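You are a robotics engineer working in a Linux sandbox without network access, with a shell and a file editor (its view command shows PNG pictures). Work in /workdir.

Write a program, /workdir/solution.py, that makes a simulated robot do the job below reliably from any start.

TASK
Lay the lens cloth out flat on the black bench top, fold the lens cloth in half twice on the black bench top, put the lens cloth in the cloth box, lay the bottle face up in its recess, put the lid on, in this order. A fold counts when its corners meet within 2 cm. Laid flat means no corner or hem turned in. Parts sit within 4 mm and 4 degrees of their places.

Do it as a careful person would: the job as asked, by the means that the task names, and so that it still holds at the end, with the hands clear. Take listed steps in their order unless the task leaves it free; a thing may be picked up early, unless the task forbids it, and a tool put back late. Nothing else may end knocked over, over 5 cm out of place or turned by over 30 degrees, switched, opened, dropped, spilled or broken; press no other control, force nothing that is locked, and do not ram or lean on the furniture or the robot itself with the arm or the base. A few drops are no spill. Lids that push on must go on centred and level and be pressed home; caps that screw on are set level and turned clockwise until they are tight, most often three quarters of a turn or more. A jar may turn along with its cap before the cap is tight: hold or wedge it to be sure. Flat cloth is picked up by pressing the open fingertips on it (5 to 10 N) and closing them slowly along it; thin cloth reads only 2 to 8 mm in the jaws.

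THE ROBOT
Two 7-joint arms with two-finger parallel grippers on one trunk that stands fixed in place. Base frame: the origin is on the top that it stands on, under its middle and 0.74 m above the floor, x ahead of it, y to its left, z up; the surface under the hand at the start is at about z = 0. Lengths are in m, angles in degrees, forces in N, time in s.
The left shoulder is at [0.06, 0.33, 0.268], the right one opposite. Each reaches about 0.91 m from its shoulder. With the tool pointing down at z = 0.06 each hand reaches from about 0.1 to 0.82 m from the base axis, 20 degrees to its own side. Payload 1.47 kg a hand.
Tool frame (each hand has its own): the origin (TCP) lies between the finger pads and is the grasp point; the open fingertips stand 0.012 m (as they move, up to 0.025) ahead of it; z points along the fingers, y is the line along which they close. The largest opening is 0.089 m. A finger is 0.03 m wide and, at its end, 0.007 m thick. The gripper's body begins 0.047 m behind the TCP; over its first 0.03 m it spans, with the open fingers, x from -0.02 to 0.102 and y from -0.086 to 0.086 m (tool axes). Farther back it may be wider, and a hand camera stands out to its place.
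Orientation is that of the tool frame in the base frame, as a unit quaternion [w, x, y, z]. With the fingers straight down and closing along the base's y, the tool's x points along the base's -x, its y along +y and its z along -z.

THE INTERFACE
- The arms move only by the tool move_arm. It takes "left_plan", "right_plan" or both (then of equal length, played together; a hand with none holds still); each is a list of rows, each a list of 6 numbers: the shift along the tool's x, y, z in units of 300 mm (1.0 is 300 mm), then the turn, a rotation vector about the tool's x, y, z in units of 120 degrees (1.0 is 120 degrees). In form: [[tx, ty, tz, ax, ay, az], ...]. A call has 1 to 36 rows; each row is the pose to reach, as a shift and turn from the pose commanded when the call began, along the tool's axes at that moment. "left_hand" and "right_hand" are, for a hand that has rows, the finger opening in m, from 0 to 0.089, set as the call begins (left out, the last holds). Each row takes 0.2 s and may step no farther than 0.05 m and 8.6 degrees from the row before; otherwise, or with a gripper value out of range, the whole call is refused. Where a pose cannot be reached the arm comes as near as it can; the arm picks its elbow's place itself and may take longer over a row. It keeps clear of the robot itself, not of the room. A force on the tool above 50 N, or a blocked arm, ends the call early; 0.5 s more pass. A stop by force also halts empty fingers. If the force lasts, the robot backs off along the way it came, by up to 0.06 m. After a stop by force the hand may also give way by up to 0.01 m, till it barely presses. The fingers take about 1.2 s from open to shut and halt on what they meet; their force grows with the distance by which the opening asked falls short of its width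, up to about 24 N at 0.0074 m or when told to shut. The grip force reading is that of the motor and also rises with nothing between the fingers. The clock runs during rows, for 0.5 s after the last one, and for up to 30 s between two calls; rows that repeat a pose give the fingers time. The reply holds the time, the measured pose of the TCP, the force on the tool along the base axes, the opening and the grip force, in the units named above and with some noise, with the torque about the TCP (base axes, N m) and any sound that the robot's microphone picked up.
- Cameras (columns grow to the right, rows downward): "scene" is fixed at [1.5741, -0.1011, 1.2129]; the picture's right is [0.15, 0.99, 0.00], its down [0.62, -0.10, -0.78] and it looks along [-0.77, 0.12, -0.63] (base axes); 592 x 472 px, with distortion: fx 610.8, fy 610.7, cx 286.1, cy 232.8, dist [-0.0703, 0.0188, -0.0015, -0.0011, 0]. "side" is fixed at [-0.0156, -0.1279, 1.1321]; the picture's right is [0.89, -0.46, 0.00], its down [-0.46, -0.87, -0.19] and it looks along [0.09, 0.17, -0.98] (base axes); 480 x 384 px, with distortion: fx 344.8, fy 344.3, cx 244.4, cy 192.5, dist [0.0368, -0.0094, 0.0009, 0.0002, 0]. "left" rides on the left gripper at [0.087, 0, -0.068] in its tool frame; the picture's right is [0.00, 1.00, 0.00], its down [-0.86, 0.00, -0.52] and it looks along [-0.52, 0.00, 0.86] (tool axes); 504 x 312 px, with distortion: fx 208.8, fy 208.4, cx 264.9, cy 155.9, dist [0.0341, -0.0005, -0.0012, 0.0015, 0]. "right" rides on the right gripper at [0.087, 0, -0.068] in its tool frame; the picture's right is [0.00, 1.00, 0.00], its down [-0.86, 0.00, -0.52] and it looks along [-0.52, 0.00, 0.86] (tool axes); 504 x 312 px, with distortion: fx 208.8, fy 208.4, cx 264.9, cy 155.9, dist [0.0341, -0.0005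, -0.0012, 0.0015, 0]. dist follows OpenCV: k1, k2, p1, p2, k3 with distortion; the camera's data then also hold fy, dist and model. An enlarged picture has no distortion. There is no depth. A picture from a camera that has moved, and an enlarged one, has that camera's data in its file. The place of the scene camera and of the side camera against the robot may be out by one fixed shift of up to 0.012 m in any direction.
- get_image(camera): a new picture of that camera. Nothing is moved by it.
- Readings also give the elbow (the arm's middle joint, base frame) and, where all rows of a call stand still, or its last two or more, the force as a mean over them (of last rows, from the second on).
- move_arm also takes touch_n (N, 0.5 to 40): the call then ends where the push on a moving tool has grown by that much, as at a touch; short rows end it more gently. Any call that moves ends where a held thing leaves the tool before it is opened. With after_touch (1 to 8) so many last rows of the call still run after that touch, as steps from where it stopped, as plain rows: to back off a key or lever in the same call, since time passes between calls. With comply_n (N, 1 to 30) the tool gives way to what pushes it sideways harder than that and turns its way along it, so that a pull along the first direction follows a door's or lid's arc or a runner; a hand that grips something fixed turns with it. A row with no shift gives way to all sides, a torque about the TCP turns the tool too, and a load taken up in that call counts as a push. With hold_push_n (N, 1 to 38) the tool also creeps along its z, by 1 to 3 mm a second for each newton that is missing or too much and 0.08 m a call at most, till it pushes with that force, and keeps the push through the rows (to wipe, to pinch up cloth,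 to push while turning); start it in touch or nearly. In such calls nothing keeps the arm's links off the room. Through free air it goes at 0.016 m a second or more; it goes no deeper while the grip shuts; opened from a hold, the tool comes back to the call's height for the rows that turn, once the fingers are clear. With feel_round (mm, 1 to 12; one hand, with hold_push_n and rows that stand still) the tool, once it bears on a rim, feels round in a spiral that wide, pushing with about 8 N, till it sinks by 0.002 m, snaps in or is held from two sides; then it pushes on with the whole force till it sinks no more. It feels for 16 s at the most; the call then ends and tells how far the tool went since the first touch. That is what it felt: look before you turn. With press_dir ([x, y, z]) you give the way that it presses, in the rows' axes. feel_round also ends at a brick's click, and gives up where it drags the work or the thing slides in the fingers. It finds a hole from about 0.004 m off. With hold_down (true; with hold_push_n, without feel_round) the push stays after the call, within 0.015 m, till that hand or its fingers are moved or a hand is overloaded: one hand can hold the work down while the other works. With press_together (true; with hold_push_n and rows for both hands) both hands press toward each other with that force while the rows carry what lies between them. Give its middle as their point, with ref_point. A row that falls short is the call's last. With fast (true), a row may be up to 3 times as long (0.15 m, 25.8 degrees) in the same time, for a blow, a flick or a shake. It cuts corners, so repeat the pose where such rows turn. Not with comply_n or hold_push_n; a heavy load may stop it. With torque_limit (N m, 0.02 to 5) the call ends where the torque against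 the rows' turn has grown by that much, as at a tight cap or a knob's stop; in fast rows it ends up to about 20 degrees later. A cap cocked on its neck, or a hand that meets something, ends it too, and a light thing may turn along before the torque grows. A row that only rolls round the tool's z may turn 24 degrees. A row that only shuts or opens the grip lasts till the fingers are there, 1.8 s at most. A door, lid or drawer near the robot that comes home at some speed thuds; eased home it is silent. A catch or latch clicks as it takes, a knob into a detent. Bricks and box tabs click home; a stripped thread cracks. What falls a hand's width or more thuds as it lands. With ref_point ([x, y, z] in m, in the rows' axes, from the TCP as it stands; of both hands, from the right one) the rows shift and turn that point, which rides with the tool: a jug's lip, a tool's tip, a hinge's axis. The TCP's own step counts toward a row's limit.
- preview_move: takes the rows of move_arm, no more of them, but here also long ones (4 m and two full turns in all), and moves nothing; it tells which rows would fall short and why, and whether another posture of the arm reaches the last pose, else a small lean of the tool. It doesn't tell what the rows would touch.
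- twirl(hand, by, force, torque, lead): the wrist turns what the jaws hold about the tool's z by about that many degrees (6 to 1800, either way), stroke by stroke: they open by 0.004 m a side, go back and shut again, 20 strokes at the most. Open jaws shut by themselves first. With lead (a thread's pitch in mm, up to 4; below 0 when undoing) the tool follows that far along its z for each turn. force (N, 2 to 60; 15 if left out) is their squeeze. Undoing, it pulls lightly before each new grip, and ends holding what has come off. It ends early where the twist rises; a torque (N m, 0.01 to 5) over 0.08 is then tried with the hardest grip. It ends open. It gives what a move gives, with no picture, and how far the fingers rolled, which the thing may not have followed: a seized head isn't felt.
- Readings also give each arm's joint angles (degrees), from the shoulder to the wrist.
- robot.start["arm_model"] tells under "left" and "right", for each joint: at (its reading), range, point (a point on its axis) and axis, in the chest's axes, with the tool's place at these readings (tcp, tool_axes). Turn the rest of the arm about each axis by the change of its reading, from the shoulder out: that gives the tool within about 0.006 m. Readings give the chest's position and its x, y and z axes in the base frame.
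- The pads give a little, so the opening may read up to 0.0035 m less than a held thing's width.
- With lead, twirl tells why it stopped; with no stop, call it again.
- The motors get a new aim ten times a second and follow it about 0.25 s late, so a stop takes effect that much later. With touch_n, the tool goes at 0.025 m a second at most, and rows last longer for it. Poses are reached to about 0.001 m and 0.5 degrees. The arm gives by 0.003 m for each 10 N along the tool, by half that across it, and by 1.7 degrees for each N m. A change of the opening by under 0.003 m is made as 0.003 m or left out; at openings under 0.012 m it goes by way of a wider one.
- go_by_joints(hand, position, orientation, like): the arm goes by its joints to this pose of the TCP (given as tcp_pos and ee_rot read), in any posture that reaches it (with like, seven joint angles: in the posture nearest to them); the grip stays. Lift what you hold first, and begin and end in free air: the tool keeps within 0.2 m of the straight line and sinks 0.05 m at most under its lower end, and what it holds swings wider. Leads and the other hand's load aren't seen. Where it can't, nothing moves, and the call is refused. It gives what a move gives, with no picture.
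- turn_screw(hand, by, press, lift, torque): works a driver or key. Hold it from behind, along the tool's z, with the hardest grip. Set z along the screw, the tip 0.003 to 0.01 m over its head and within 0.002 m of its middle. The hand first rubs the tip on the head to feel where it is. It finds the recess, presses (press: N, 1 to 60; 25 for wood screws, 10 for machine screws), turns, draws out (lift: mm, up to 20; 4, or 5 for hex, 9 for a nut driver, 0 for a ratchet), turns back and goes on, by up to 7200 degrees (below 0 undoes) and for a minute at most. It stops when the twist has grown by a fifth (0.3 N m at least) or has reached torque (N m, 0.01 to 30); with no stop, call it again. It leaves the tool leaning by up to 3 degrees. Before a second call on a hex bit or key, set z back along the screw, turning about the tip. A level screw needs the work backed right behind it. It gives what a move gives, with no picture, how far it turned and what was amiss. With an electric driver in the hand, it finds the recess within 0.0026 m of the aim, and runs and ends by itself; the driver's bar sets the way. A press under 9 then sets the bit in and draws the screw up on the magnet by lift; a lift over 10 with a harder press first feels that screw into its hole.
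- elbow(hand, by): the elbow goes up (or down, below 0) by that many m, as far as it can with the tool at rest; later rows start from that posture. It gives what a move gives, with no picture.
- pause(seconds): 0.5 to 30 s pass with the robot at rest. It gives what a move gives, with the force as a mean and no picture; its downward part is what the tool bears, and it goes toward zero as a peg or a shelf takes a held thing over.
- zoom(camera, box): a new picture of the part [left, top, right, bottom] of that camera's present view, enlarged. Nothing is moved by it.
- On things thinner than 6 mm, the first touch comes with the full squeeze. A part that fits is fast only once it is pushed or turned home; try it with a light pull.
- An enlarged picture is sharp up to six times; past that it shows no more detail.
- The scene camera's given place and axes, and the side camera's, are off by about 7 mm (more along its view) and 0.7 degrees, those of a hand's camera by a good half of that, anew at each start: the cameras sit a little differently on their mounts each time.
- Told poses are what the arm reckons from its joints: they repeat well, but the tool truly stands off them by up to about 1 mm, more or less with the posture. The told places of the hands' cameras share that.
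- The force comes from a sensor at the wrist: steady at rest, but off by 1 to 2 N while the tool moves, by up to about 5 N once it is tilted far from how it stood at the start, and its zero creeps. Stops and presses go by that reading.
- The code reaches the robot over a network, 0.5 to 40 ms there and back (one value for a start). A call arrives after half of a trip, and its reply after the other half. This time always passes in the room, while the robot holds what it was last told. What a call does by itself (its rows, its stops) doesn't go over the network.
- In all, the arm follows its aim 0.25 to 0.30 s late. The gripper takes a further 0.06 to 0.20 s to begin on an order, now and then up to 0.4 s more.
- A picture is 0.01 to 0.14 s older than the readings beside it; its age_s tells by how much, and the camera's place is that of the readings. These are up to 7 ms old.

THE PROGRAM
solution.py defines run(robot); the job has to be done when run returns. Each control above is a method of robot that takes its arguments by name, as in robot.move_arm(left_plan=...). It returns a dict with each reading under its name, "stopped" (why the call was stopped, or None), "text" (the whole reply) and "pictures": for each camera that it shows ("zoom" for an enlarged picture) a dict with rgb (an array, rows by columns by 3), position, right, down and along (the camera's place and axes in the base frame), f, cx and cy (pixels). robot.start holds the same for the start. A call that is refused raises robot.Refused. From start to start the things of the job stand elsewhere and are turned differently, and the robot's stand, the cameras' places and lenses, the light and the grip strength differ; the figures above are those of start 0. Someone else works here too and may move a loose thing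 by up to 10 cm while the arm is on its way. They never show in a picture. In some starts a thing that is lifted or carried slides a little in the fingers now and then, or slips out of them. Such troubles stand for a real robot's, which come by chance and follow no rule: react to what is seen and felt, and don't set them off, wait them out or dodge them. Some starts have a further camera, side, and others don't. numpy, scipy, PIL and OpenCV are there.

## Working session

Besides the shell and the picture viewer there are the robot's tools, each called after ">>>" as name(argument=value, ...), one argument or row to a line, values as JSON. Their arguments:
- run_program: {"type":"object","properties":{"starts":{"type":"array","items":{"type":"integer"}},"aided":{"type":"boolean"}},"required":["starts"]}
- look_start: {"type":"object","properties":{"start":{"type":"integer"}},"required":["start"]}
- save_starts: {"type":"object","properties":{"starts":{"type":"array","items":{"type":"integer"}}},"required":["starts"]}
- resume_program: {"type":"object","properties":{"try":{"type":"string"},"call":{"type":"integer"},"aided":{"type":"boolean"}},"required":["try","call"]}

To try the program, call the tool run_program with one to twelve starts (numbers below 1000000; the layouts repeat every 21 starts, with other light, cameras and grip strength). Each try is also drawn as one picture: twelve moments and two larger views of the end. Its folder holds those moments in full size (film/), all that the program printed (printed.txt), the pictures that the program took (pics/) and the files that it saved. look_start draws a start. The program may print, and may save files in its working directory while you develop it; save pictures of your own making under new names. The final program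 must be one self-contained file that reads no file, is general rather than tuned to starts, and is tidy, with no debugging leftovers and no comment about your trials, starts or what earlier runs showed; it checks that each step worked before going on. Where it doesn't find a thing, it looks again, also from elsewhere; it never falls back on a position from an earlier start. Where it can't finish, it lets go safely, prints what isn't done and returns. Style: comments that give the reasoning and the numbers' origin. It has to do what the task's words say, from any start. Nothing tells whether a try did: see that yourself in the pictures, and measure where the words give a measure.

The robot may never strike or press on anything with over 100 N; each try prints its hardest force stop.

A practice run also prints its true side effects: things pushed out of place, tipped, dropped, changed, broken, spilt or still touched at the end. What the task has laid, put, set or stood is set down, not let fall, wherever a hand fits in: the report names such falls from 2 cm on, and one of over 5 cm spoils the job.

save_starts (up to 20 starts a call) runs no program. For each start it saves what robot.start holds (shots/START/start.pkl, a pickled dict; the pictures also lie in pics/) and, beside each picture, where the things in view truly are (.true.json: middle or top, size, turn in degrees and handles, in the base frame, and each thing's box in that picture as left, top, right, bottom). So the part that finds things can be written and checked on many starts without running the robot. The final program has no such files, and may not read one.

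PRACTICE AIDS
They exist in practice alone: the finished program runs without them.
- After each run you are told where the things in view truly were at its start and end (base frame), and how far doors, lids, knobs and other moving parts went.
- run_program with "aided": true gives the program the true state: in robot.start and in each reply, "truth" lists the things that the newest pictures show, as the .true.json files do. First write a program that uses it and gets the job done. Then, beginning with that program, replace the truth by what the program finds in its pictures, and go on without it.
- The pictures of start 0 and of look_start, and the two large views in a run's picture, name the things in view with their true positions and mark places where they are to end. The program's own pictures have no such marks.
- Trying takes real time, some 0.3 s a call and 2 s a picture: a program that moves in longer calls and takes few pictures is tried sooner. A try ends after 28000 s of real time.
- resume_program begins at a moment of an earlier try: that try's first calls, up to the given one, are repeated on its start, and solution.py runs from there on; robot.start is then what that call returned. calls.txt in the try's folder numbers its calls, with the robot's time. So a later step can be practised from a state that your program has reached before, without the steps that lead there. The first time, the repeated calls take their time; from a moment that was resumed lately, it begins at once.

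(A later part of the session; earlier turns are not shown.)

```bash
cd /workdir && cat src/50_rigid.py
```

```text
# ------------------------------------------------------------- rigid things
Grip = namedtuple("Grip", "take held put")  # the poses for closing, for the thing upright in the fingers, and for its goal


class Porter:
    """Finds and carries the box's lid and the bottle."""

    def __init__(self, arms, eyes):
        self.arms, self.eyes = arms, eyes
        self.things = arms.things

    def at_box(self, frame):
        return BOX in self.things and outside(frame[None, :2], self.things[BOX], *BOX.size[:2])[0] < 0.02

    def locate(self, thing, hand):
        """Measures where the thing now stands. If that hand does not find it, the other one searches."""
        guess = self.things.get(thing)
        lift = thing.seat[2] if guess is not None and self.at_box(guess) else 0.0
        for searcher in (hand, other(hand)):
            self.arms.park(other(searcher))
            try:
                seen = self.eyes.find(searcher, thing, guess, lift)
                self.things[thing] = seen.frame
                return seen
            except Trouble as trouble:
                print(f"{searcher} hand: {trouble}")
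        raise Trouble(f"the {thing.name} was not found")

    def accounts_for(self, view):
        """Whether all that is blue or green on the bench in that view belongs to a thing at its known place."""
        for _, edge, _ in view.patches(is_blue, LID.top, 0.002) + view.patches(is_green, BOTTLE.top, 0.0006):
            away = np.min([outside(view.on_plane(edge, z), frame, *thing.size[:2])
                           for thing, frame in self.things.items() for z in (0, thing.size[2])], axis=0)
            on_bench = np.abs(view.on_plane(edge, 0)[:, 0] - (WALL_X + BENCH_FRONT) / 2) < (BENCH_FRONT - WALL_X) / 2 - 0.01
            if on_bench.mean() > 0.6 and np.mean(on_bench & (away > 0.025)) > 0.15:
                return False
        return True

    def grips(self, hand, thing, seen, goals, floor):
        """Ways to take the thing and put it down at a goal, either way round, the best first. The hand
        leans as little as will do, and about the line of closing, so that the pads stay flat on the thing;
        leaning away from the camera lets that see what is held. Only in a tight place does it close
        rolled or turned askew; the thing then falls into line with the pads as they meet it."""
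        arm = self.arms.arm[hand]

        def roomy(q):
            return self.arms.suits(hand, q) and self.arms.suits(hand, raised(q, q[2] + 0.025))

        def cost(grip):
            lean = grip.held[4:] @ towards(grip.held[3])
            return round(max(-lean, 3 * lean)), 2 * abs(grip.put[3] - grip.held[3]) + abs(grip.held[3] - arm.heading(grip.held))

        rough = thing is BOTTLE and floor == 0 and not self.at_box(seen.frame)
        liberties = product((0, 6, -6, 12, -12, 18, -18), (0, 18, -18, 35, -35)) if rough else [(0, 0)]
        for roll, askew in sorted(liberties, key=lambda degrees: 2.5 * abs(degrees[0]) + abs(degrees[1])):
            frame, holds = seen.frame + [0, 0, askew], []
            for lean, turn in product(range(-42, 34, 3), thing.turns):
                yaw = arm.yaw_near(frame, frame[2] + turn)
                held = pose(frame[:2], 0, yaw, lean * towards(yaw))
                held[2] = touch_height(held, thing.thickness) + thing.tips_at + seen.lift
                take = held + np.r_[0, 0, 0, 0, roll * towards(yaw + 90)]
                holds += [(take, held)] * int(roomy(take))
            for goal in goals if rough and roll == askew == 0 else goals[:12]:
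                grips = []
                for (take, held), flip in product(holds, (0, 180)):
                    put = raised(moved(held, frame, goal + [0, 0, flip]), held[2] - seen.lift + floor)
                    grips.append(Grip(take, held, np.r_[put[:3], arm.yaw_near(put, put[3]), put[4:]]))
                yield from islice((grip for grip in sorted(grips, key=cost) if roomy(grip.put)), 1 if roll or askew else 8)

    def holds(self, hand, thing):
        return self.arms.rehearsing or abs(self.arms.opening(hand) - thing.thickness) < 0.004

    def pick_up(self, hand, thing, q, spare):
        """Closes the fingers on the thing, coming down with that much to spare between them."""
        arms = self.arms
        arms.hop(hand, arms.arm[hand].eased(raised(q, max(0.12, q[2] + 0.05))))
        arms.move({hand: raised(q, q[2] + 0.045)}, grip=thing.thickness + spare, rest=4)
        if arms.move({hand: [raised(q, q[2] + 0.025), q]}, touch_n=6):
            raise Trouble(f"the fingers met something above the {thing.name}")
        arms.grip([hand], 0.0)
        if not self.holds(hand, thing):
            raise Slip(f"the {thing.name} is not in the fingers")

    def swing(self, hand, thing, goal):
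        """Takes the held thing to the goal pose, at that pose's height. Beside the arm's column it goes
        round that, and it is turned mostly where it is the farthest from it."""
        arm = self.arms.arm[hand]
        pivot = np.r_[arm.shoulder[:2], 0]

        def to_front(q):
            excess = arm.heading(q) - np.clip(arm.heading(q), -45, 45)
            return [moved(q, pivot, pivot - [0, 0, turn]) for turn in np.linspace(0, excess, 1 + int(abs(excess) / 10 + 0.99))]

        out, back = to_front(raised(self.arms.at(hand), goal[2])), to_front(goal)[::-1]
        first, last = out[-1], back[0]
        turn = arm.yaw_near(last, last[3]) - first[3]
        across = []
        for t in np.linspace(0, 1, 3 + int(abs(turn) / 12))[1:-1]:
            share = t ** 2 if arm.radius(last) > arm.radius(first) else 1 - (1 - t) ** 2
            across.append(moved(first, np.r_[first[:2], 0], np.r_[first[:2] + t * (last - first)[:2], turn * share]))
        for leg in (out, across + back) if len(out) > 1 else (out + across + back,):
            self.arms.move({hand: leg}, step=0.03, exact=thing is LID)
            self.arms.elbow_up(hand)
        if not self.holds(hand, thing):
            raise Slip(f"the {thing.name} has slipped")

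    def lower(self, hand, q):
        """Lowers the held thing until it stands. Returns how far above q that is."""
        self.arms.move({hand: raised(q, q[2] + 0.02)}, exact=True, step=0.02)
        self.arms.move({hand: raised(q, q[2] - 0.006)}, exact=True, touch_n=5)
        return self.arms.at(hand)[2] - q[2]

    def seat(self, hand, thing, q):
        """Lowers the thing into its seat, which has some 3 mm of play. If it comes to stand high,
        on a rim, the hand tries 4 mm to each side, and stays where it got the lowest."""
        heights = {}
        for along, across in sorted(product((0, 0.004, -0.004), repeat=2), key=lambda step: np.hypot(*step)):
            offset = tuple(along * towards(q[3]) + across * towards(q[3] + 90))
            heights[offset] = self.lower(hand, shifted(q, offset))
            print("high", round(heights[offset], 4))
            if heights[offset] < thing.seated_within:
                return
            self.arms.rise([hand], q[2] + 0.02, exact=True)
        self.lower(hand, shifted(q, min(heights, key=heights.get)))

    def release(self, hand, thing, spare):
        self.arms.grip([hand], thing.thickness + spare)
        self.arms.move({hand: raised(self.arms.at(hand), self.arms.at(hand)[2] + 0.02)})
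        self.arms.rise([hand], 0.135)

    def _transfer(self, hand, thing, grip, from_box, to_box):
        arms = self.arms
        upright = touch_height(grip.held, thing.thickness) + thing.tips_at  # the TCP's height with the thing on the bench
        height = max(upright + (BOX.top + 0.01 if from_box or to_box else 0.045), grip.held[2] + 0.015)
        self.pick_up(hand, thing, grip.take, thing.spare_in_box if from_box else 0.03)
        self.swing(hand, thing, raised(grip.put, height))
        if to_box:
            self.seat(hand, thing, grip.put)
        else:
            self.lower(hand, grip.put)
        if to_box and thing is LID:
            arms.grip([hand], 0.0, rest=4, hold_push_n=15, press_dir=list(arms.frame(hand)[1].inv().apply([0, 0, -1])))
        self.release(hand, thing, thing.spare_in_box if to_box else 0.012)

    def carry(self, hand, thing, seen, goals):
        """Takes the thing to the first of the goals for which all moves are free. Returns whether there was one."""
        arms = self.arms
        arms.park(other(hand))
        from_box, to_box = self.at_box(seen.frame), self.at_box(goals[0])
        seen = seen._replace(lift=seen.lift if from_box or seen.lift > 0.004 else 0.0)
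        with arms.working_on(thing, *[BOX] * int(from_box or to_box)) as frames:
            for grip in islice(self.grips(hand, thing, seen, goals, thing.seat[2] * to_box), 150):
                if arms.can(self._transfer, hand, thing, grip, from_box, to_box):
                    try:
                        self._transfer(hand, thing, grip, from_box, to_box)
                    finally:
                        frames[thing] = np.r_[arms.at(hand)[:2], seen.frame[2] + arms.at(hand)[3] - grip.held[3]]
                        self._empty(hand, thing)
                    return True
        return False

    def _empty(self, hand, thing):
        """After a mishap: sets down what the hand still holds, right where it is, and clears the hand away."""
        arms = self.arms
        if arms.now[hand + "_grip_force"] > 5:
            if self.holds(hand, thing):
                arms.move({hand: raised(arms.at(hand), TIPS_DOWN)}, touch_n=5)
            self.release(hand, thing, thing.spare_in_box)
        arms.rise([hand], 0.135)

    def shift(self, thing, goals, will_do):
        """Puts the thing on the bench at one of the goals, unless the place where it stands will do."""
        for _ in range(5):
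            try:
                seen = self.locate(thing, self._nearer_hand(thing))
                if seen.lift < 0.004 and will_do(seen.frame):
                    return
                hand = self._nearer_hand(thing)
                if not any(self.carry(h, thing, seen, goals) for h in (hand, other(hand))):
                    break
            except Trouble as trouble:
                print(f"moving the {thing.name}: {trouble}")
        raise Trouble(f"the {thing.name} could not be moved")

    def _nearer_hand(self, thing):
        return "left" if self.things[thing][1] > 0 or self.at_box(self.things[thing]) else "right"

    def install(self, thing, middle):
        """Puts the thing on its seat at the box. Only the left hand reaches that from every start, so the
        thing first goes to the middle of the bench; there it also gets its turn."""
        along, turn, floor = thing.seat
        for _ in range(6):
            try:
                spots = self._free_spots(thing, np.r_[middle, self.things[BOX][2] + turn])
                self.shift(thing, spots, lambda frame: any(dist(frame[:2], spot[:2]) < 0.02 and abs(wrap(frame[2] - spot[2], 180)) < 10
                                                           for spot in spots))
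                box = self.locate(BOX, "left").frame
                goal = np.r_[box[:2] + along * towards(box[2]), box[2] + turn]
                if not self.carry("left", thing, self.locate(thing, "left"), [goal]):
                    raise Trouble("the way to the box is not free")
                seen = self.locate(thing, "left")
                print("seated", seen.frame - goal, seen.lift - floor)
                if seen.lift - floor < thing.seated_within and dist(seen.frame[:2], goal[:2]) < 0.012:
                    return
                print(f"the {thing.name} is not in its seat")
            except Trouble as trouble:
                print(f"placing the {thing.name}: {trouble}")
        raise Trouble(f"the {thing.name} would not go into its seat")

    def _free_spots(self, thing, wanted):
        spots = [wanted + [x, y, 0] for y in (0, -0.04, 0.04, -0.1, 0.1) for x in (0, -0.04)]
        return [spot for spot in spots if all(apart(spot, thing.size, frame, t.size) > 0.03
                                              for t, frame in self.things.items() if t is not thing)] or [wanted]
```

```bash
cd /workdir && sed -n 1,270p src/60_job.py
```

```text
# ---------------------------------------------------------------------- job
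EMPTY = 0.001      # shut jaws read less than this only with nothing between them

OUT = 0.07         # the cloth is laid down so far ahead of its place, and then drawn back over the bench's edge

# How far inside a tip the fingers close, and from what opening. A small bite gets a single
# layer most often, a larger one holds more surely.
BITES = ((0.016, 0.04), (0.022, 0.05), (0.025, 0.07), (0.035, 0.06))


class Job:
    def __init__(self, robot):
        self.arms = Arms(robot)
        self.eyes = Eyes(self.arms)
        self.porter = Porter(self.arms, self.eyes)
        self.things = self.arms.things
        self.place = None
        self.surprises = 0

    # ------------------------------------------------------------ getting ready
    def survey(self):
        arms, eyes = self.arms, self.eyes
        for hand, thing in (("left", BOX), ("right", LID)):
            self.park()
            self.things[thing] = eyes.calibrate(hand, thing, eyes.find(hand, thing).frame)
        self.porter.locate(BOTTLE, "right")

    @property
    def lane(self):
        """The y along which the folded cloth lies: there both hands can clamp it at the bench's edge."""
        return min(-0.06, self.place[1] + 0.02)

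    def make_room(self):
        """Chooses the place for the flat cloth, and moves the bottle and the lid out of its way."""
        # That place is at the bench's front edge, clear of the box, and as nearly between the
        # shoulders as that allows, because both hands must work close to them.
        box_edge = corners_of(self.things[BOX], *BOX.size[:2])[:, 1].min()
        self.place = np.array([BENCH_FRONT - CLOTH / 2 - 0.01, min(0.04, box_edge - CLOTH / 2 - 0.04)])
        left, right = self.place[1] + CLOTH / 2 + 0.07, min(self.place[1] - CLOTH / 2 - 0.07, self.lane - 0.17)
        zone = (np.array([self.place[0] + 0.02, (left + right) / 2, 0]), (CLOTH + 0.11, left - right))
        lid_aside = np.array([0.385, right - LID.width / 2 - 0.01, 0])
        lid_goes = apart(self.things[LID], LID.size, *zone) < -0.005
        taken = [zone] + [(lid_aside, np.add(LID.size, 0.02))] * int(lid_goes)

        def clear(frame, gap=0.0):
            return all(apart(frame, BOTTLE.size, *area) > gap for area in taken)

        bottle = self.things[BOTTLE]
        if not clear(bottle):
            # The room that is left lies round the right column; the bench ends 0.955 right of the box.
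            arm = self.arms.arm["right"]
            spots = [np.r_[arm.shoulder[:2] + radius * towards(heading), heading + askew] for radius in (0.16, 0.19, 0.22)
                     for heading in range(-90, 91, 10) for askew in (0, bottle[2] - arm.heading(bottle))]
            spots = [spot for spot in spots if spot[1] > self.things[BOX][1] - 0.88 and clear(spot, 0.01)
                     and apart(spot, BOTTLE.size, self.things[LID], LID.size) > 0.01]
            self.porter.shift(BOTTLE, sorted(spots, key=lambda spot: dist(spot[:2], bottle[:2])), clear)
        if lid_goes:
            self.porter.shift(LID, [lid_aside], lambda frame: apart(frame, LID.size, *zone) > -0.005)

    def take_stock(self):
        """Someone has moved something: measures all things anew, and clears the cloth's place again."""
        self.surprises += 1
        for hand, thing in (("right", LID), ("right", BOTTLE), ("left", BOX)):
            self.porter.locate(thing, hand)
        self.make_room()

    # ------------------------------------------------------------ handling cloth
    def holds(self, *hands):
        return self.arms.rehearsing or all(EMPTY < self.arms.opening(h) < 0.012 for h in hands)

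    def see_cloth(self, xy=None, height=0.44):
        """The outline of the whole cloth, seen from above."""
        looks = [("right", self.place if xy is None else xy)] + [(h, np.array(place)) for h in HANDS for place in SEARCH[h][:2]]
        for hand, place in looks:
            try:
                for _ in range(4):
                    self.arms.park(other(hand))
                    view = self.eyes.look(hand, place, height, 0.26, 0)
                    if self.surprises < 2 and not self.porter.accounts_for(view):
                        self.take_stock()
                        continue
                    outline = Outline(view)
                    if outline.true.mean() > 0.97 or dist(outline.middle, place) < 0.03:
                        return outline
                    place = outline.middle
            except Trouble as trouble:
                print(f"looking for the cloth: {trouble}")
        raise Trouble("the cloth is not to be seen")

    def _closing_yaw(self, hand, xy, inward):
        """Closing along inward, with the cloth towards the other hand's side if the wrist allows."""
        yaw = inward + 90 * SIDE[hand]
        return yaw if abs(wrap(yaw - self.arms.arm[hand].heading(xy))) < 125 else yaw + 180

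    def pinch(self, spots, opening):
        """Presses the open fingertips on the cloth ({hand: (xy, yaw)}), closes them slowly, and lifts
        a little. Returns whether all hands hold."""
        arms = self.arms
        poses = {h: arms.grasp_pose(h, xy, yaw) for h, (xy, yaw) in spots.items()}
        hands = list(poses)
        arms.move({h: [raised(q, 0.09), raised(q, 0.04)] for h, q in poses.items()}, grip=opening)
        arms.move({h: raised(q, 0.02) for h, q in poses.items()}, exact=True, touch_n=4)
        arms.grip(hands, opening, rest=2, hold_push_n=8)
        for narrower in (0.03, 0.014, 0.0):
            self._squeeze(hands, narrower, hold_push_n=8)
        # A finger that drags on the bare bench spends part of the squeeze; a second try gets it all.
        weak = [h for h in hands if arms.now[h + "_grip_force"] < 12 and self.holds(h)]
        if weak:
            self._squeeze(weak, 0.009)
            self._squeeze(weak, 0.0)
        try:
            arms.rise(hands, 0.05)
        except Slip:
            return False
        return self.holds(*hands)

    def _squeeze(self, hands, opening, **options):
        try:
            self.arms.grip(hands, opening, **options)
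        except Slip:  # cloth that bunches up between the fingers is taken for a loss
            self.arms.grip(hands, opening, **options)

    def take(self, hand, tip, bites=BITES):
        """Pinches the cloth at that tip. Returns the tip as it was last seen."""
        for bite, opening in bites:
            yaw = self._closing_yaw(hand, tip.xy, tip.inward)
            view = self.eyes.look(hand, tip.xy, 0.21, 0.09, yaw)
            if not self.arms.rehearsing:
                closer = Outline(view).farthest(tip.inward + 180, tip.xy)
                if dist(closer.xy, tip.xy) > 0.041:
                    raise Trouble("the cloth has moved")
                tip = closer if abs(wrap(closer.inward - tip.inward)) < 25 else closer._replace(inward=tip.inward)
            xy = tip.xy + bite * towards(tip.inward)
            if self.pinch({hand: (xy, self._closing_yaw(hand, xy, tip.inward))}, opening):
                return tip
            self.let_go(hand)
        raise Trouble("the cloth could not be pinched")

    def let_go(self, *hands):
        self.arms.grip(hands, 0.04)
        self.arms.rise(hands, 0.12, fast=True)

    def wipe_off(self, ways):
        """Lets go and strokes the pinched fold out, each hand along its bearing."""
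        arms = self.arms
        arms.grip(list(ways), 0.03)
        strokes = {}
        for h in ways:
            stroke = [arms.arm[h].eased(shifted(arms.at(h), t * towards(ways[h]))) for t in np.linspace(0, 0.035, 4)]
            strokes[h] = [raised(q, touch_height(q, 0.03) + 0.003) for q in stroke]
        arms.move(strokes)
        arms.rise(list(ways), 0.12, fast=True)

    def stretch(self, pair, first, last):
        """Parts the hands (pair(half span) gives their poses) until the cloth pulls, which it does all at
        once. Returns half the span at which it was last slack."""
        arms = self.arms
        forces = []
        for half in np.arange(first, last, 0.005):
            poses = pair(half)
            arms.move(poses, rest=2)
            if arms.rehearsing:
                continue
            between = unit(poses["left"][:3] - poses["right"][:3])
            forces.append(np.subtract(arms.now["right_mean force"], arms.now["left_mean force"]) @ between / 2)
            if forces[-1] - forces[0] > 0.9:
                break
        if not self.holds(*HANDS):
            raise Slip("the cloth has slipped")
        return half - 0.005

    # ------------------------------------------------------------ laying it flat
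    def pinchable(self, hand, xy):
        """Whether that hand can get its fingers down there, clear of the other things."""
        if xy[0] > BENCH_FRONT or self.arms.arm[other(hand)].radius(xy) < 0.17:
            return False
        if any(outside(xy[None], frame, *thing.size[:2])[0] < 0.03 for thing, frame in self.things.items()):
            return False
        return 0.17 < self.arms.arm[hand].radius(xy) < 0.70 and np.hypot(*xy) > 0.14

    def fetch(self, outline):
        """If the cloth lies in its compartment of the box, the left hand lifts it out. Returns whether it did."""
        arms, box = self.arms, self.things[BOX]
        spots = [box[:2] + (COMPARTMENT + along) * towards(box[2]) + across * towards(box[2] + 90)
                 for along, across in product((0, -0.05, 0.05), repeat=2)]
        depths = [cv2.pointPolygonTest(outline.points.astype(np.float32), tuple(spot), True) for spot in spots]
        if max(depths) < 0.01:
            return False
        spot = spots[np.argmax(np.minimum(depths, 0.03))]
        arms.park("right")
        arms.hop("left", pose(spot, 0.14, box[2]))
        with arms.working_on(BOX):
            if not self.pinch({"left": (spot, box[2])}, 0.04):
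                self.let_go("left")
                raise Slip("the cloth could not be pinched")
            arms.rise(["left"], 0.38, step=0.02)
        return True

    def first_hold(self, outline, preferred):
        """Takes the cloth by its most outstanding tip. Returns the hand that has it."""
        if self.fetch(outline):
            return "left"
        choices = [(dist(tip.xy, outline.middle) - 0.001 * tip.angle - 0.1 * abs(self.arms.arm[h].radius(tip.xy) - 0.4)
                    + 0.05 * (h == preferred), h, tip)
                   for tip in outline.tips(170) for h in HANDS if self.pinchable(h, tip.xy + 0.02 * towards(tip.inward))]
        for _, hand, tip in sorted(choices, key=lambda choice: -choice[0]):
            try:
                self.arms.park(other(hand))
                self.take(hand, tip)
                return hand
            except Trouble as trouble:
                print(f"taking the cloth: {trouble}")
                self.recover()
        raise Trouble("no tip of the cloth is in reach")

    def drape(self, hand):
        """Lets the cloth hang from the hand and trails it down on the bench, so that what hung lowest,
        which is a corner, becomes its tail."""
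        arms, y, side = self.arms, self.place[1], SIDE[hand]
        way = [pose((0.37, y + side * out), z) for out, z in ((-0.14, 0.47), (0.08, 0.32), (0.24, 0.17), (0.34, 0.095))]
        here = arms.at(hand)
        arms.move({hand: [raised(here, max(here[2], 0.12)), raised(way[0], max(here[2], 0.25))]})
        arms.move({hand: way[0]}, step=0.016, rest=3)  # slowly, or it leaves the bench swinging
        arms.move({hand: way[1:]})
        if not self.holds(hand):
            raise Slip("the cloth has slipped")

    def unfurl(self, outline):
        """From any state to one with a free hem. One hand gets a corner, the other a point on a hem near
        the opposite corner. The cloth hangs folded along the line between them; as that misses the
        diagonal, the larger part juts out with two neighbouring corners when it is laid down.
        Returns where the first hand's corner lies."""
        arms = self.arms
        keeper = "right" if self.place[1] > -0.04 else "left"  # it will end the farther from its column
        hand = self.first_hold(outline, other(keeper))
        for trails in range(6):
            self.drape(hand)
            outline = Outline(self.eyes.look(other(hand), np.array([0.36, self.place[1] - SIDE[hand] * 0.03]), 0.38, 0.25, 0))
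            tail = int(np.argmax(np.linalg.norm(outline.points - arms.at(hand)[:2], axis=1)))
            axis = outline.points[tail] - arms.at(hand)[:2]
            length = np.linalg.norm(axis)
            print("trail", hand, round(length, 3))
            # only from a corner does the cloth trail much longer than a hem
            if hand == keeper and length > (0.35 if trails < 2 else 0.27):
                break
            self.let_go(hand)
            arms.park(hand)
            hand = other(hand)
            # A short trail is still bundled up. With both fingers well on it, the pinch gets its top layer only.
            self.take(hand, outline.tip(tail), BITES if length > 0.2 else BITES[::-1])
        else:
            raise Trouble("the cloth stays bundled up")
        beside = (tail + np.r_[-80:-55, 55:80]) % len(outline.points)
        sideways = np.abs((outline.points[beside] - outline.points[tail]) @ left_of(unit(axis)))
        self.take(other(hand), outline.tip(beside[np.argmax(sideways)]), bites=BITES[1:])
        apex = 35 * SIDE[hand]
        middle = self.place - [0.055, 0.03 * (hand == "left")]

        def pair(half, ahead=0.22, z=0.32):
            return {h: pose(middle + ahead * towards(apex) + half * towards(apex + 90 * SIDE[h]), z, apex) for h in HANDS}

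        arms.move({h: [raised(arms.at(h), 0.14), pair(0.13)[h]] for h in HANDS})
        half = self.stretch(pair, 0.13, 0.21)
        print("diagonal", round(2 * half, 3))
        arms.move({h: [pair(half, ahead, z)[h] for ahead, z in ((0.25, 0.29), (0.19, 0.24), (0.02, 0.07), (0, 0.04))] for h in HANDS})
        self.let_go(*HANDS)
        return arms.at(hand)[:2]

    def hems(self, tips, flaws, nearly_flat):
        """The hems to lift the cloth by, the best first, each as ({hand: corner}, way). The cloth keeps the
```

```bash
cd /workdir && sed -n 271,510p src/60_job.py
```

```text
        same face up, or the pinched corners would be left turned over: so it is laid towards the robot
        (way -1) or away from it (way 1) as it lies beyond the hem or before it. The corners that end at
        the front pass over the bench's edge, which cures most flaws."""
        choices = []
        for (i, left), (k, right) in permutations(enumerate(tips), 2):
            ahead = wrap(bearing(left.xy - right.xy) - 90)
            corners = {"left": left, "right": right}
            if not (0.25 - 0.03 * nearly_flat < dist(left.xy, right.xy) < 0.335 and abs(ahead) < 115
                    and all(self.pinchable(h, tip.xy + 0.02 * towards(tip.inward)) for h, tip in corners.items())):
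                continue
            cramped = sum(max(0, 0.2 - self.arms.arm[h].radius(tip.xy)) for h, tip in corners.items())
            held = flaws[i] + flaws[k]
            free = sum(flaws) - held
            for way, left_over in {1: 0.2 * held + 0.7 * free, -1: 8 + held + 0.1 * free}.items():
                askew = [abs(wrap(tip.inward - ahead + SIDE[h] * (90 + 45 * way))) for h, tip in corners.items()]
                if max(askew) < 34:
                    cost = (left_over if nearly_flat else held) + 0.3 * sum(askew) + 0.03 * abs(ahead) + 200 * cramped
                    choices.append((cost, corners, way))
        return [choice[1:] for choice in sorted(choices, key=lambda choice: choice[0])]

    def spread(self, corners, way):
        """Lifts the cloth by two corners so that it hangs open, and lays it down."""
        arms = self.arms
        yaws = {}
        self.park()
        for hand in sorted(HANDS, key=lambda h: corners[h].xy[0]):
            inward = self.take(hand, corners[hand]).inward
            yaws[hand] = arms.at(hand)[3] + wrap(-SIDE[hand] * (90 + 45 * way) - inward)
        x, y = self.place

        def pair(half, ahead=0.05, z=0.345):
            # close to the shoulders the wrists lean forward, side by side
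            lean = np.clip((0.06 - ahead) * 700 * z, 0, 42)
            return {h: pose((x + ahead, y + half * SIDE[h]), z, yaws[h], (lean, 0)) for h in HANDS}

        def go(*stops, **options):
            arms.move({h: [pair(half, *stop)[h] for stop in stops] for h in HANDS}, **options)

        # the hem swings round its middle, so that the hands keep their distance
        askew = wrap(bearing(arms.at("left")[:2] - arms.at("right")[:2]) - 90)
        halfway = {h: (raised(arms.at(h), 0.09) + pair(0.12, 0.04, 0.2)[h]) / 2 for h in HANDS}
        middle = (halfway["left"][:2] + halfway["right"][:2]) / 2
        arms.move({h: [raised(arms.at(h), 0.09), np.r_[middle + 0.13 * towards(askew / 2 + 90 * SIDE[h]), halfway[h][2:]],
                       pair(0.12, 0.04, 0.2)[h], pair(0.115)[h]] for h in HANDS})
        half = self.stretch(pair, 0.115, 0.155)
        if way == 1:
            # The lower hem touches down at the square's other side. From there the hands come down at
            # 45 degrees, so the cloth is laid without sliding; then they draw it taut and let its corners drop.
            go((-0.175, 0.335), step=0.025, rest=4)
            go((-0.15, 0.305), (0.10, 0.05), (0.125, 0.036), (0.125 + OUT, 0.03), step=0.035)
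            return self.let_go(*HANDS)
        # The cloth is let down before the bench and drawn up over its edge.
        go((0.215, 0.345), step=0.025, rest=3)
        go((0.215, 0.13), (0.15, 0.07), (-0.02, 0.045), (OUT - 0.125, 0.032), step=0.03)
        outward = {h: 135 * SIDE[h] for h in HANDS}
        if arms.can(self.wipe_off, outward):
            self.wipe_off(outward)
        else:
            self.let_go(*HANDS)

    def press(self, hand, q, opening, force):
        """Sets the fingertips on the cloth at q and presses. The last millimetres go slowly, as the bench is hard."""
        arms, z = self.arms, touch_height(q, opening)
        if dist(arms.at(hand)[:2], q[:2]) > 0.05:
            arms.hop(hand, arms.arm[hand].eased(raised(q, 0.12)))
        if arms.at(hand)[2] > z + 0.02:
            arms.move({hand: [raised(q, 0.06), raised(q, z + 0.02)]}, grip=opening, rest=3)
            arms.move({hand: raised(q, z + 0.005)}, exact=True, touch_n=2)
        arms.move({hand: raised(q, z - 0.005)}, exact=True, step=0.0015, touch_n=2)
        arms.grip([hand], opening, rest=1, hold_push_n=force)

    def slide(self, hand, q, opening, by):
        """Draws the cloth over the bench, under fingertips that press on it at q."""
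        self.press(hand, q, opening, 4)
        self.arms.move({hand: shifted(self.arms.at(hand), by)}, step=0.008, exact=True, hold_push_n=4)
        self.arms.rise([hand], 0.12)

    def upright(self, hand, xy, inward):
        """A pose at xy in which the flat ends of both fingers bear on the cloth, one behind the other along inward."""
        q = self.arms.grasp_pose(hand, xy, self._closing_yaw(hand, xy, inward))
        if np.hypot(*q[4:]) > 5:
            raise Trouble("a leaning hand would rumple the corner")
        return q

    def tease(self, hand, tip, by):
        """Flattens a ridge behind a corner: the edge of the shut fingers pins the tip and draws it out by that much."""
        outward = towards(tip.inward + 180)
        self.slide(hand, self.upright(hand, tip.xy + 0.002 * outward, tip.inward), 0.0, by * outward)

    def knead(self, hand, corner, inward):
        """Flattens a tip that curls up. The cloth keeps a sharp crease until it is creased the other way: so the
        outer finger strokes the tip down and pins it, and the fingers raise a ridge behind it and smooth that out."""
        arms = self.arms
        q = self.upright(hand, corner + 0.026 * towards(inward), inward)
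        hover = raised(q, touch_height(q, 0.04) + 0.005)
        behind = shifted(hover, 0.035 * towards(inward))
        arms.hop(hand, raised(behind, 0.12))
        arms.move({hand: [raised(behind, 0.045), behind]}, grip=0.04, rest=1)
        arms.move({hand: hover}, exact=True, step=0.012)
        self.press(hand, q, 0.04, 5)
        for opening in (0.012, 0.046):
            self._squeeze([hand], opening, hold_push_n=5)
        arms.rise([hand], 0.12)

    def withdraw(self, hand):
        """Opens the hand where it is, draws it back along its fingers and parks it."""
        arms = self.arms
        if arms.opening(hand) < 0.02:
            arms.grip([hand], 0.03)
        if arms.at(hand)[2] < 0.09:
            back = arms.at(hand) + np.r_[arms.frame(hand)[1].apply([0, 0, -0.045]), 0, 0, 0]
            arms.move({hand: [back, raised(back, 0.12)]}, step=0.02)
        arms.park(hand)

    def recover(self):
        """Clears the hands away. Cloth that hangs from them stays with one hand, which lays it on the bench."""
        bearers = [h for h in HANDS if self.holds(h) and self.arms.at(h)[2] > 0.07][:1]
        steps = [(self.withdraw, h) for h in HANDS if h not in bearers]
        steps += [(step, h) for h in bearers for step in (self.drape, self.withdraw)]
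        for step, hand in steps + [(self.withdraw, h) for h in HANDS]:  # one hand may have been in the other's way
            try:
                step(hand)
            except Trouble as trouble:
                print(f"clearing the {hand} hand: {trouble}")

    def park(self):
        try:
            self.arms.park("right", "left")
        except Trouble:
            self.arms.park("left", "right")

    def by_either_hand(self, hands, action, *args):
        """Does the action with the first of these hands that is free to. Returns whether one was."""
        for hand in hands:
            self.arms.park(other(hand))
            if self.arms.can(action, hand, *args):
                action(hand, *args)
                return True
        return False

    def inspect(self, outline, corner, inward):
        """The true tip at that corner of the outline, and its height. From over the cloth's middle a raised tip
        seems farther out than it is; a close view from another side shows by how much."""
        yaw = self._closing_yaw("right", corner, inward)
        outlines = outline, Outline(self.eyes.look("right", corner, 0.21, 0.08, yaw, yaw + 180))
        tips = [o.farthest(inward + 180, corner).xy for o in outlines]
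        slants = [(tip - o.eye[:2]) / o.eye[2] for tip, o in zip(tips, outlines)]
        base = slants[0] - slants[1]
        height = max(0, (tips[0] - tips[1]) @ base / max(base @ base, 0.1))
        return Tip(tips[1] - height * slants[1], inward, 90), height

    def tend(self, outline, fit, may_touch):
        """Looks closely at each corner and mends it where that can be done on the spot.
        Returns the corners' flaws (1 is as much as a fold can bear), or None if a corner was touched."""
        flaws, touched = [], False
        for corner in fit.corners:
            inward = bearing(fit.frame[:2] - corner)
            self.arms.park("left")
            tip, height = self.inspect(outline, corner, inward)
            short = (tip.xy - corner) @ towards(inward)
            print("corner", corner, round(short * 1000), round(height * 1000))
            flaws.append(max(short / 0.011, height / 0.013))
            if may_touch and height > 0.013:
                touched |= self.by_either_hand(HANDS[::-1], self.knead, corner, inward)
            elif may_touch and 0.009 < short < 0.024:
                touched |= self.by_either_hand(HANDS[::-1], self.tease, tip, short - 0.001)
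        return None if touched else np.array(flaws)

    def draw(self, outline, by):
        """Draws the cloth that far over the bench, by the side that goes ahead, so that it stays flat."""
        offsets = outline.points - outline.middle
        in_line = np.abs(offsets @ left_of(unit(by))) < 0.04
        lead = outline.middle + ((offsets[in_line] @ unit(by)).max() - 0.05) * unit(by)
        by = by + 0.008 * unit(by)  # what the cloth lags behind the fingers

        def pull(hand):
            end = self.arms.grasp_pose(hand, lead + by, bearing(by) + 180)
            self.slide(hand, shifted(end, -by), 0.07, by)

        if not self.by_either_hand(HANDS[::1 if lead[1] < 0 else -1], pull):
            raise Trouble("the cloth cannot be drawn that way")

    def lay_anew(self, outline, fit, flaws, sure):
        """Spreads the cloth by its most promising hem. sure: where a true corner is known to lie, or None.
        Returns whether there was a hem."""
        nearly_flat = outline.share > 0.88
        if nearly_flat:
            tips = [Tip(outline.nearest(corner), bearing(fit.frame[:2] - corner), 90) for corner in fit.corners]
            flaws = 20 * np.clip(flaws - 0.7, 0, 2)
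        else:
            tips = [tip for tip in outline.tips(130) if tip.angle > 30]
            flaws = [0 if sure is not None and dist(tip.xy, sure) < 0.05 else abs(tip.angle - 90) + 10 for tip in tips]
        self.park()
        hem = next((hem for hem in self.hems(tips, flaws, nearly_flat) if self.arms.can(self.spread, *hem)), None)
        if hem:
            print("way", hem[1], int(wrap(bearing(hem[0]["left"].xy - hem[0]["right"].xy) - 90)))
            self.spread(*hem)
        return hem is not None

    def flatten(self):
        """Works until the cloth lies flat. Returns its frame."""
        sure, share_before, draws, tendings = None, 0.4, 0, 0
        for rounds in range(60):
            try:
                outline = self.see_cloth()
                fit = outline.fit(CLOTH, CLOTH)
                print(f"share {outline.share:.2f} stray {fit.stray:.3f} {(fit.gaps*1000).round()} {(fit.excess*1000).round()}")
                off_place = self.place - fit.frame[:2]
                if outline.points[:, 0].max() > BENCH_FRONT - 0.002 and draws < 4:
                    near = outline.points[np.abs(outline.points[:, 1] - outline.middle[1]) < 0.04, 0].min()
                    back = np.clip(near - self.place[0] + CLOTH / 2, 0.005, 0.12)
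                    draws += 1
                    self.draw(outline, np.array([-back, np.clip(self.place[1] - outline.middle[1], -back / 3, back / 3)]))
                    continue
                if outline.share > 0.88 and np.hypot(*off_place) > 0.025 + 0.015 * draws:
                    draws += 1
                    self.draw(outline, off_place)
                    continue
                # A corner that is turned in by as little as 2 cm leaves a gap of 14 mm.
                flaws, misfit = fit.gaps / 0.011, max(fit.stray / 0.009, np.abs(fit.excess).max() / 0.013)
                if flaws.max() < 1.8 and misfit < 1.8:
                    flaws = self.tend(outline, fit, tendings < 2)
                    if flaws is None:
                        tendings += 1
                        continue
                    if max(flaws.max(), misfit) < 1 + 0.007 * rounds:
                        return fit.frame
                # Spreading is tried again only as long as it opens the cloth further.
                promising = sure is not None or outline.share > min(0.75, share_before + 0.05)
                known, sure, share_before, draws, tendings = sure, None, outline.share, 0, 0
                if not (promising and self.lay_anew(outline, fit, flaws, known)):
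                    sure = self.unfurl(outline)
            except Trouble as trouble:
                print(f"laying the cloth flat: {trouble}")
                self.recover()
        raise Trouble("the cloth would not lie flat")
```

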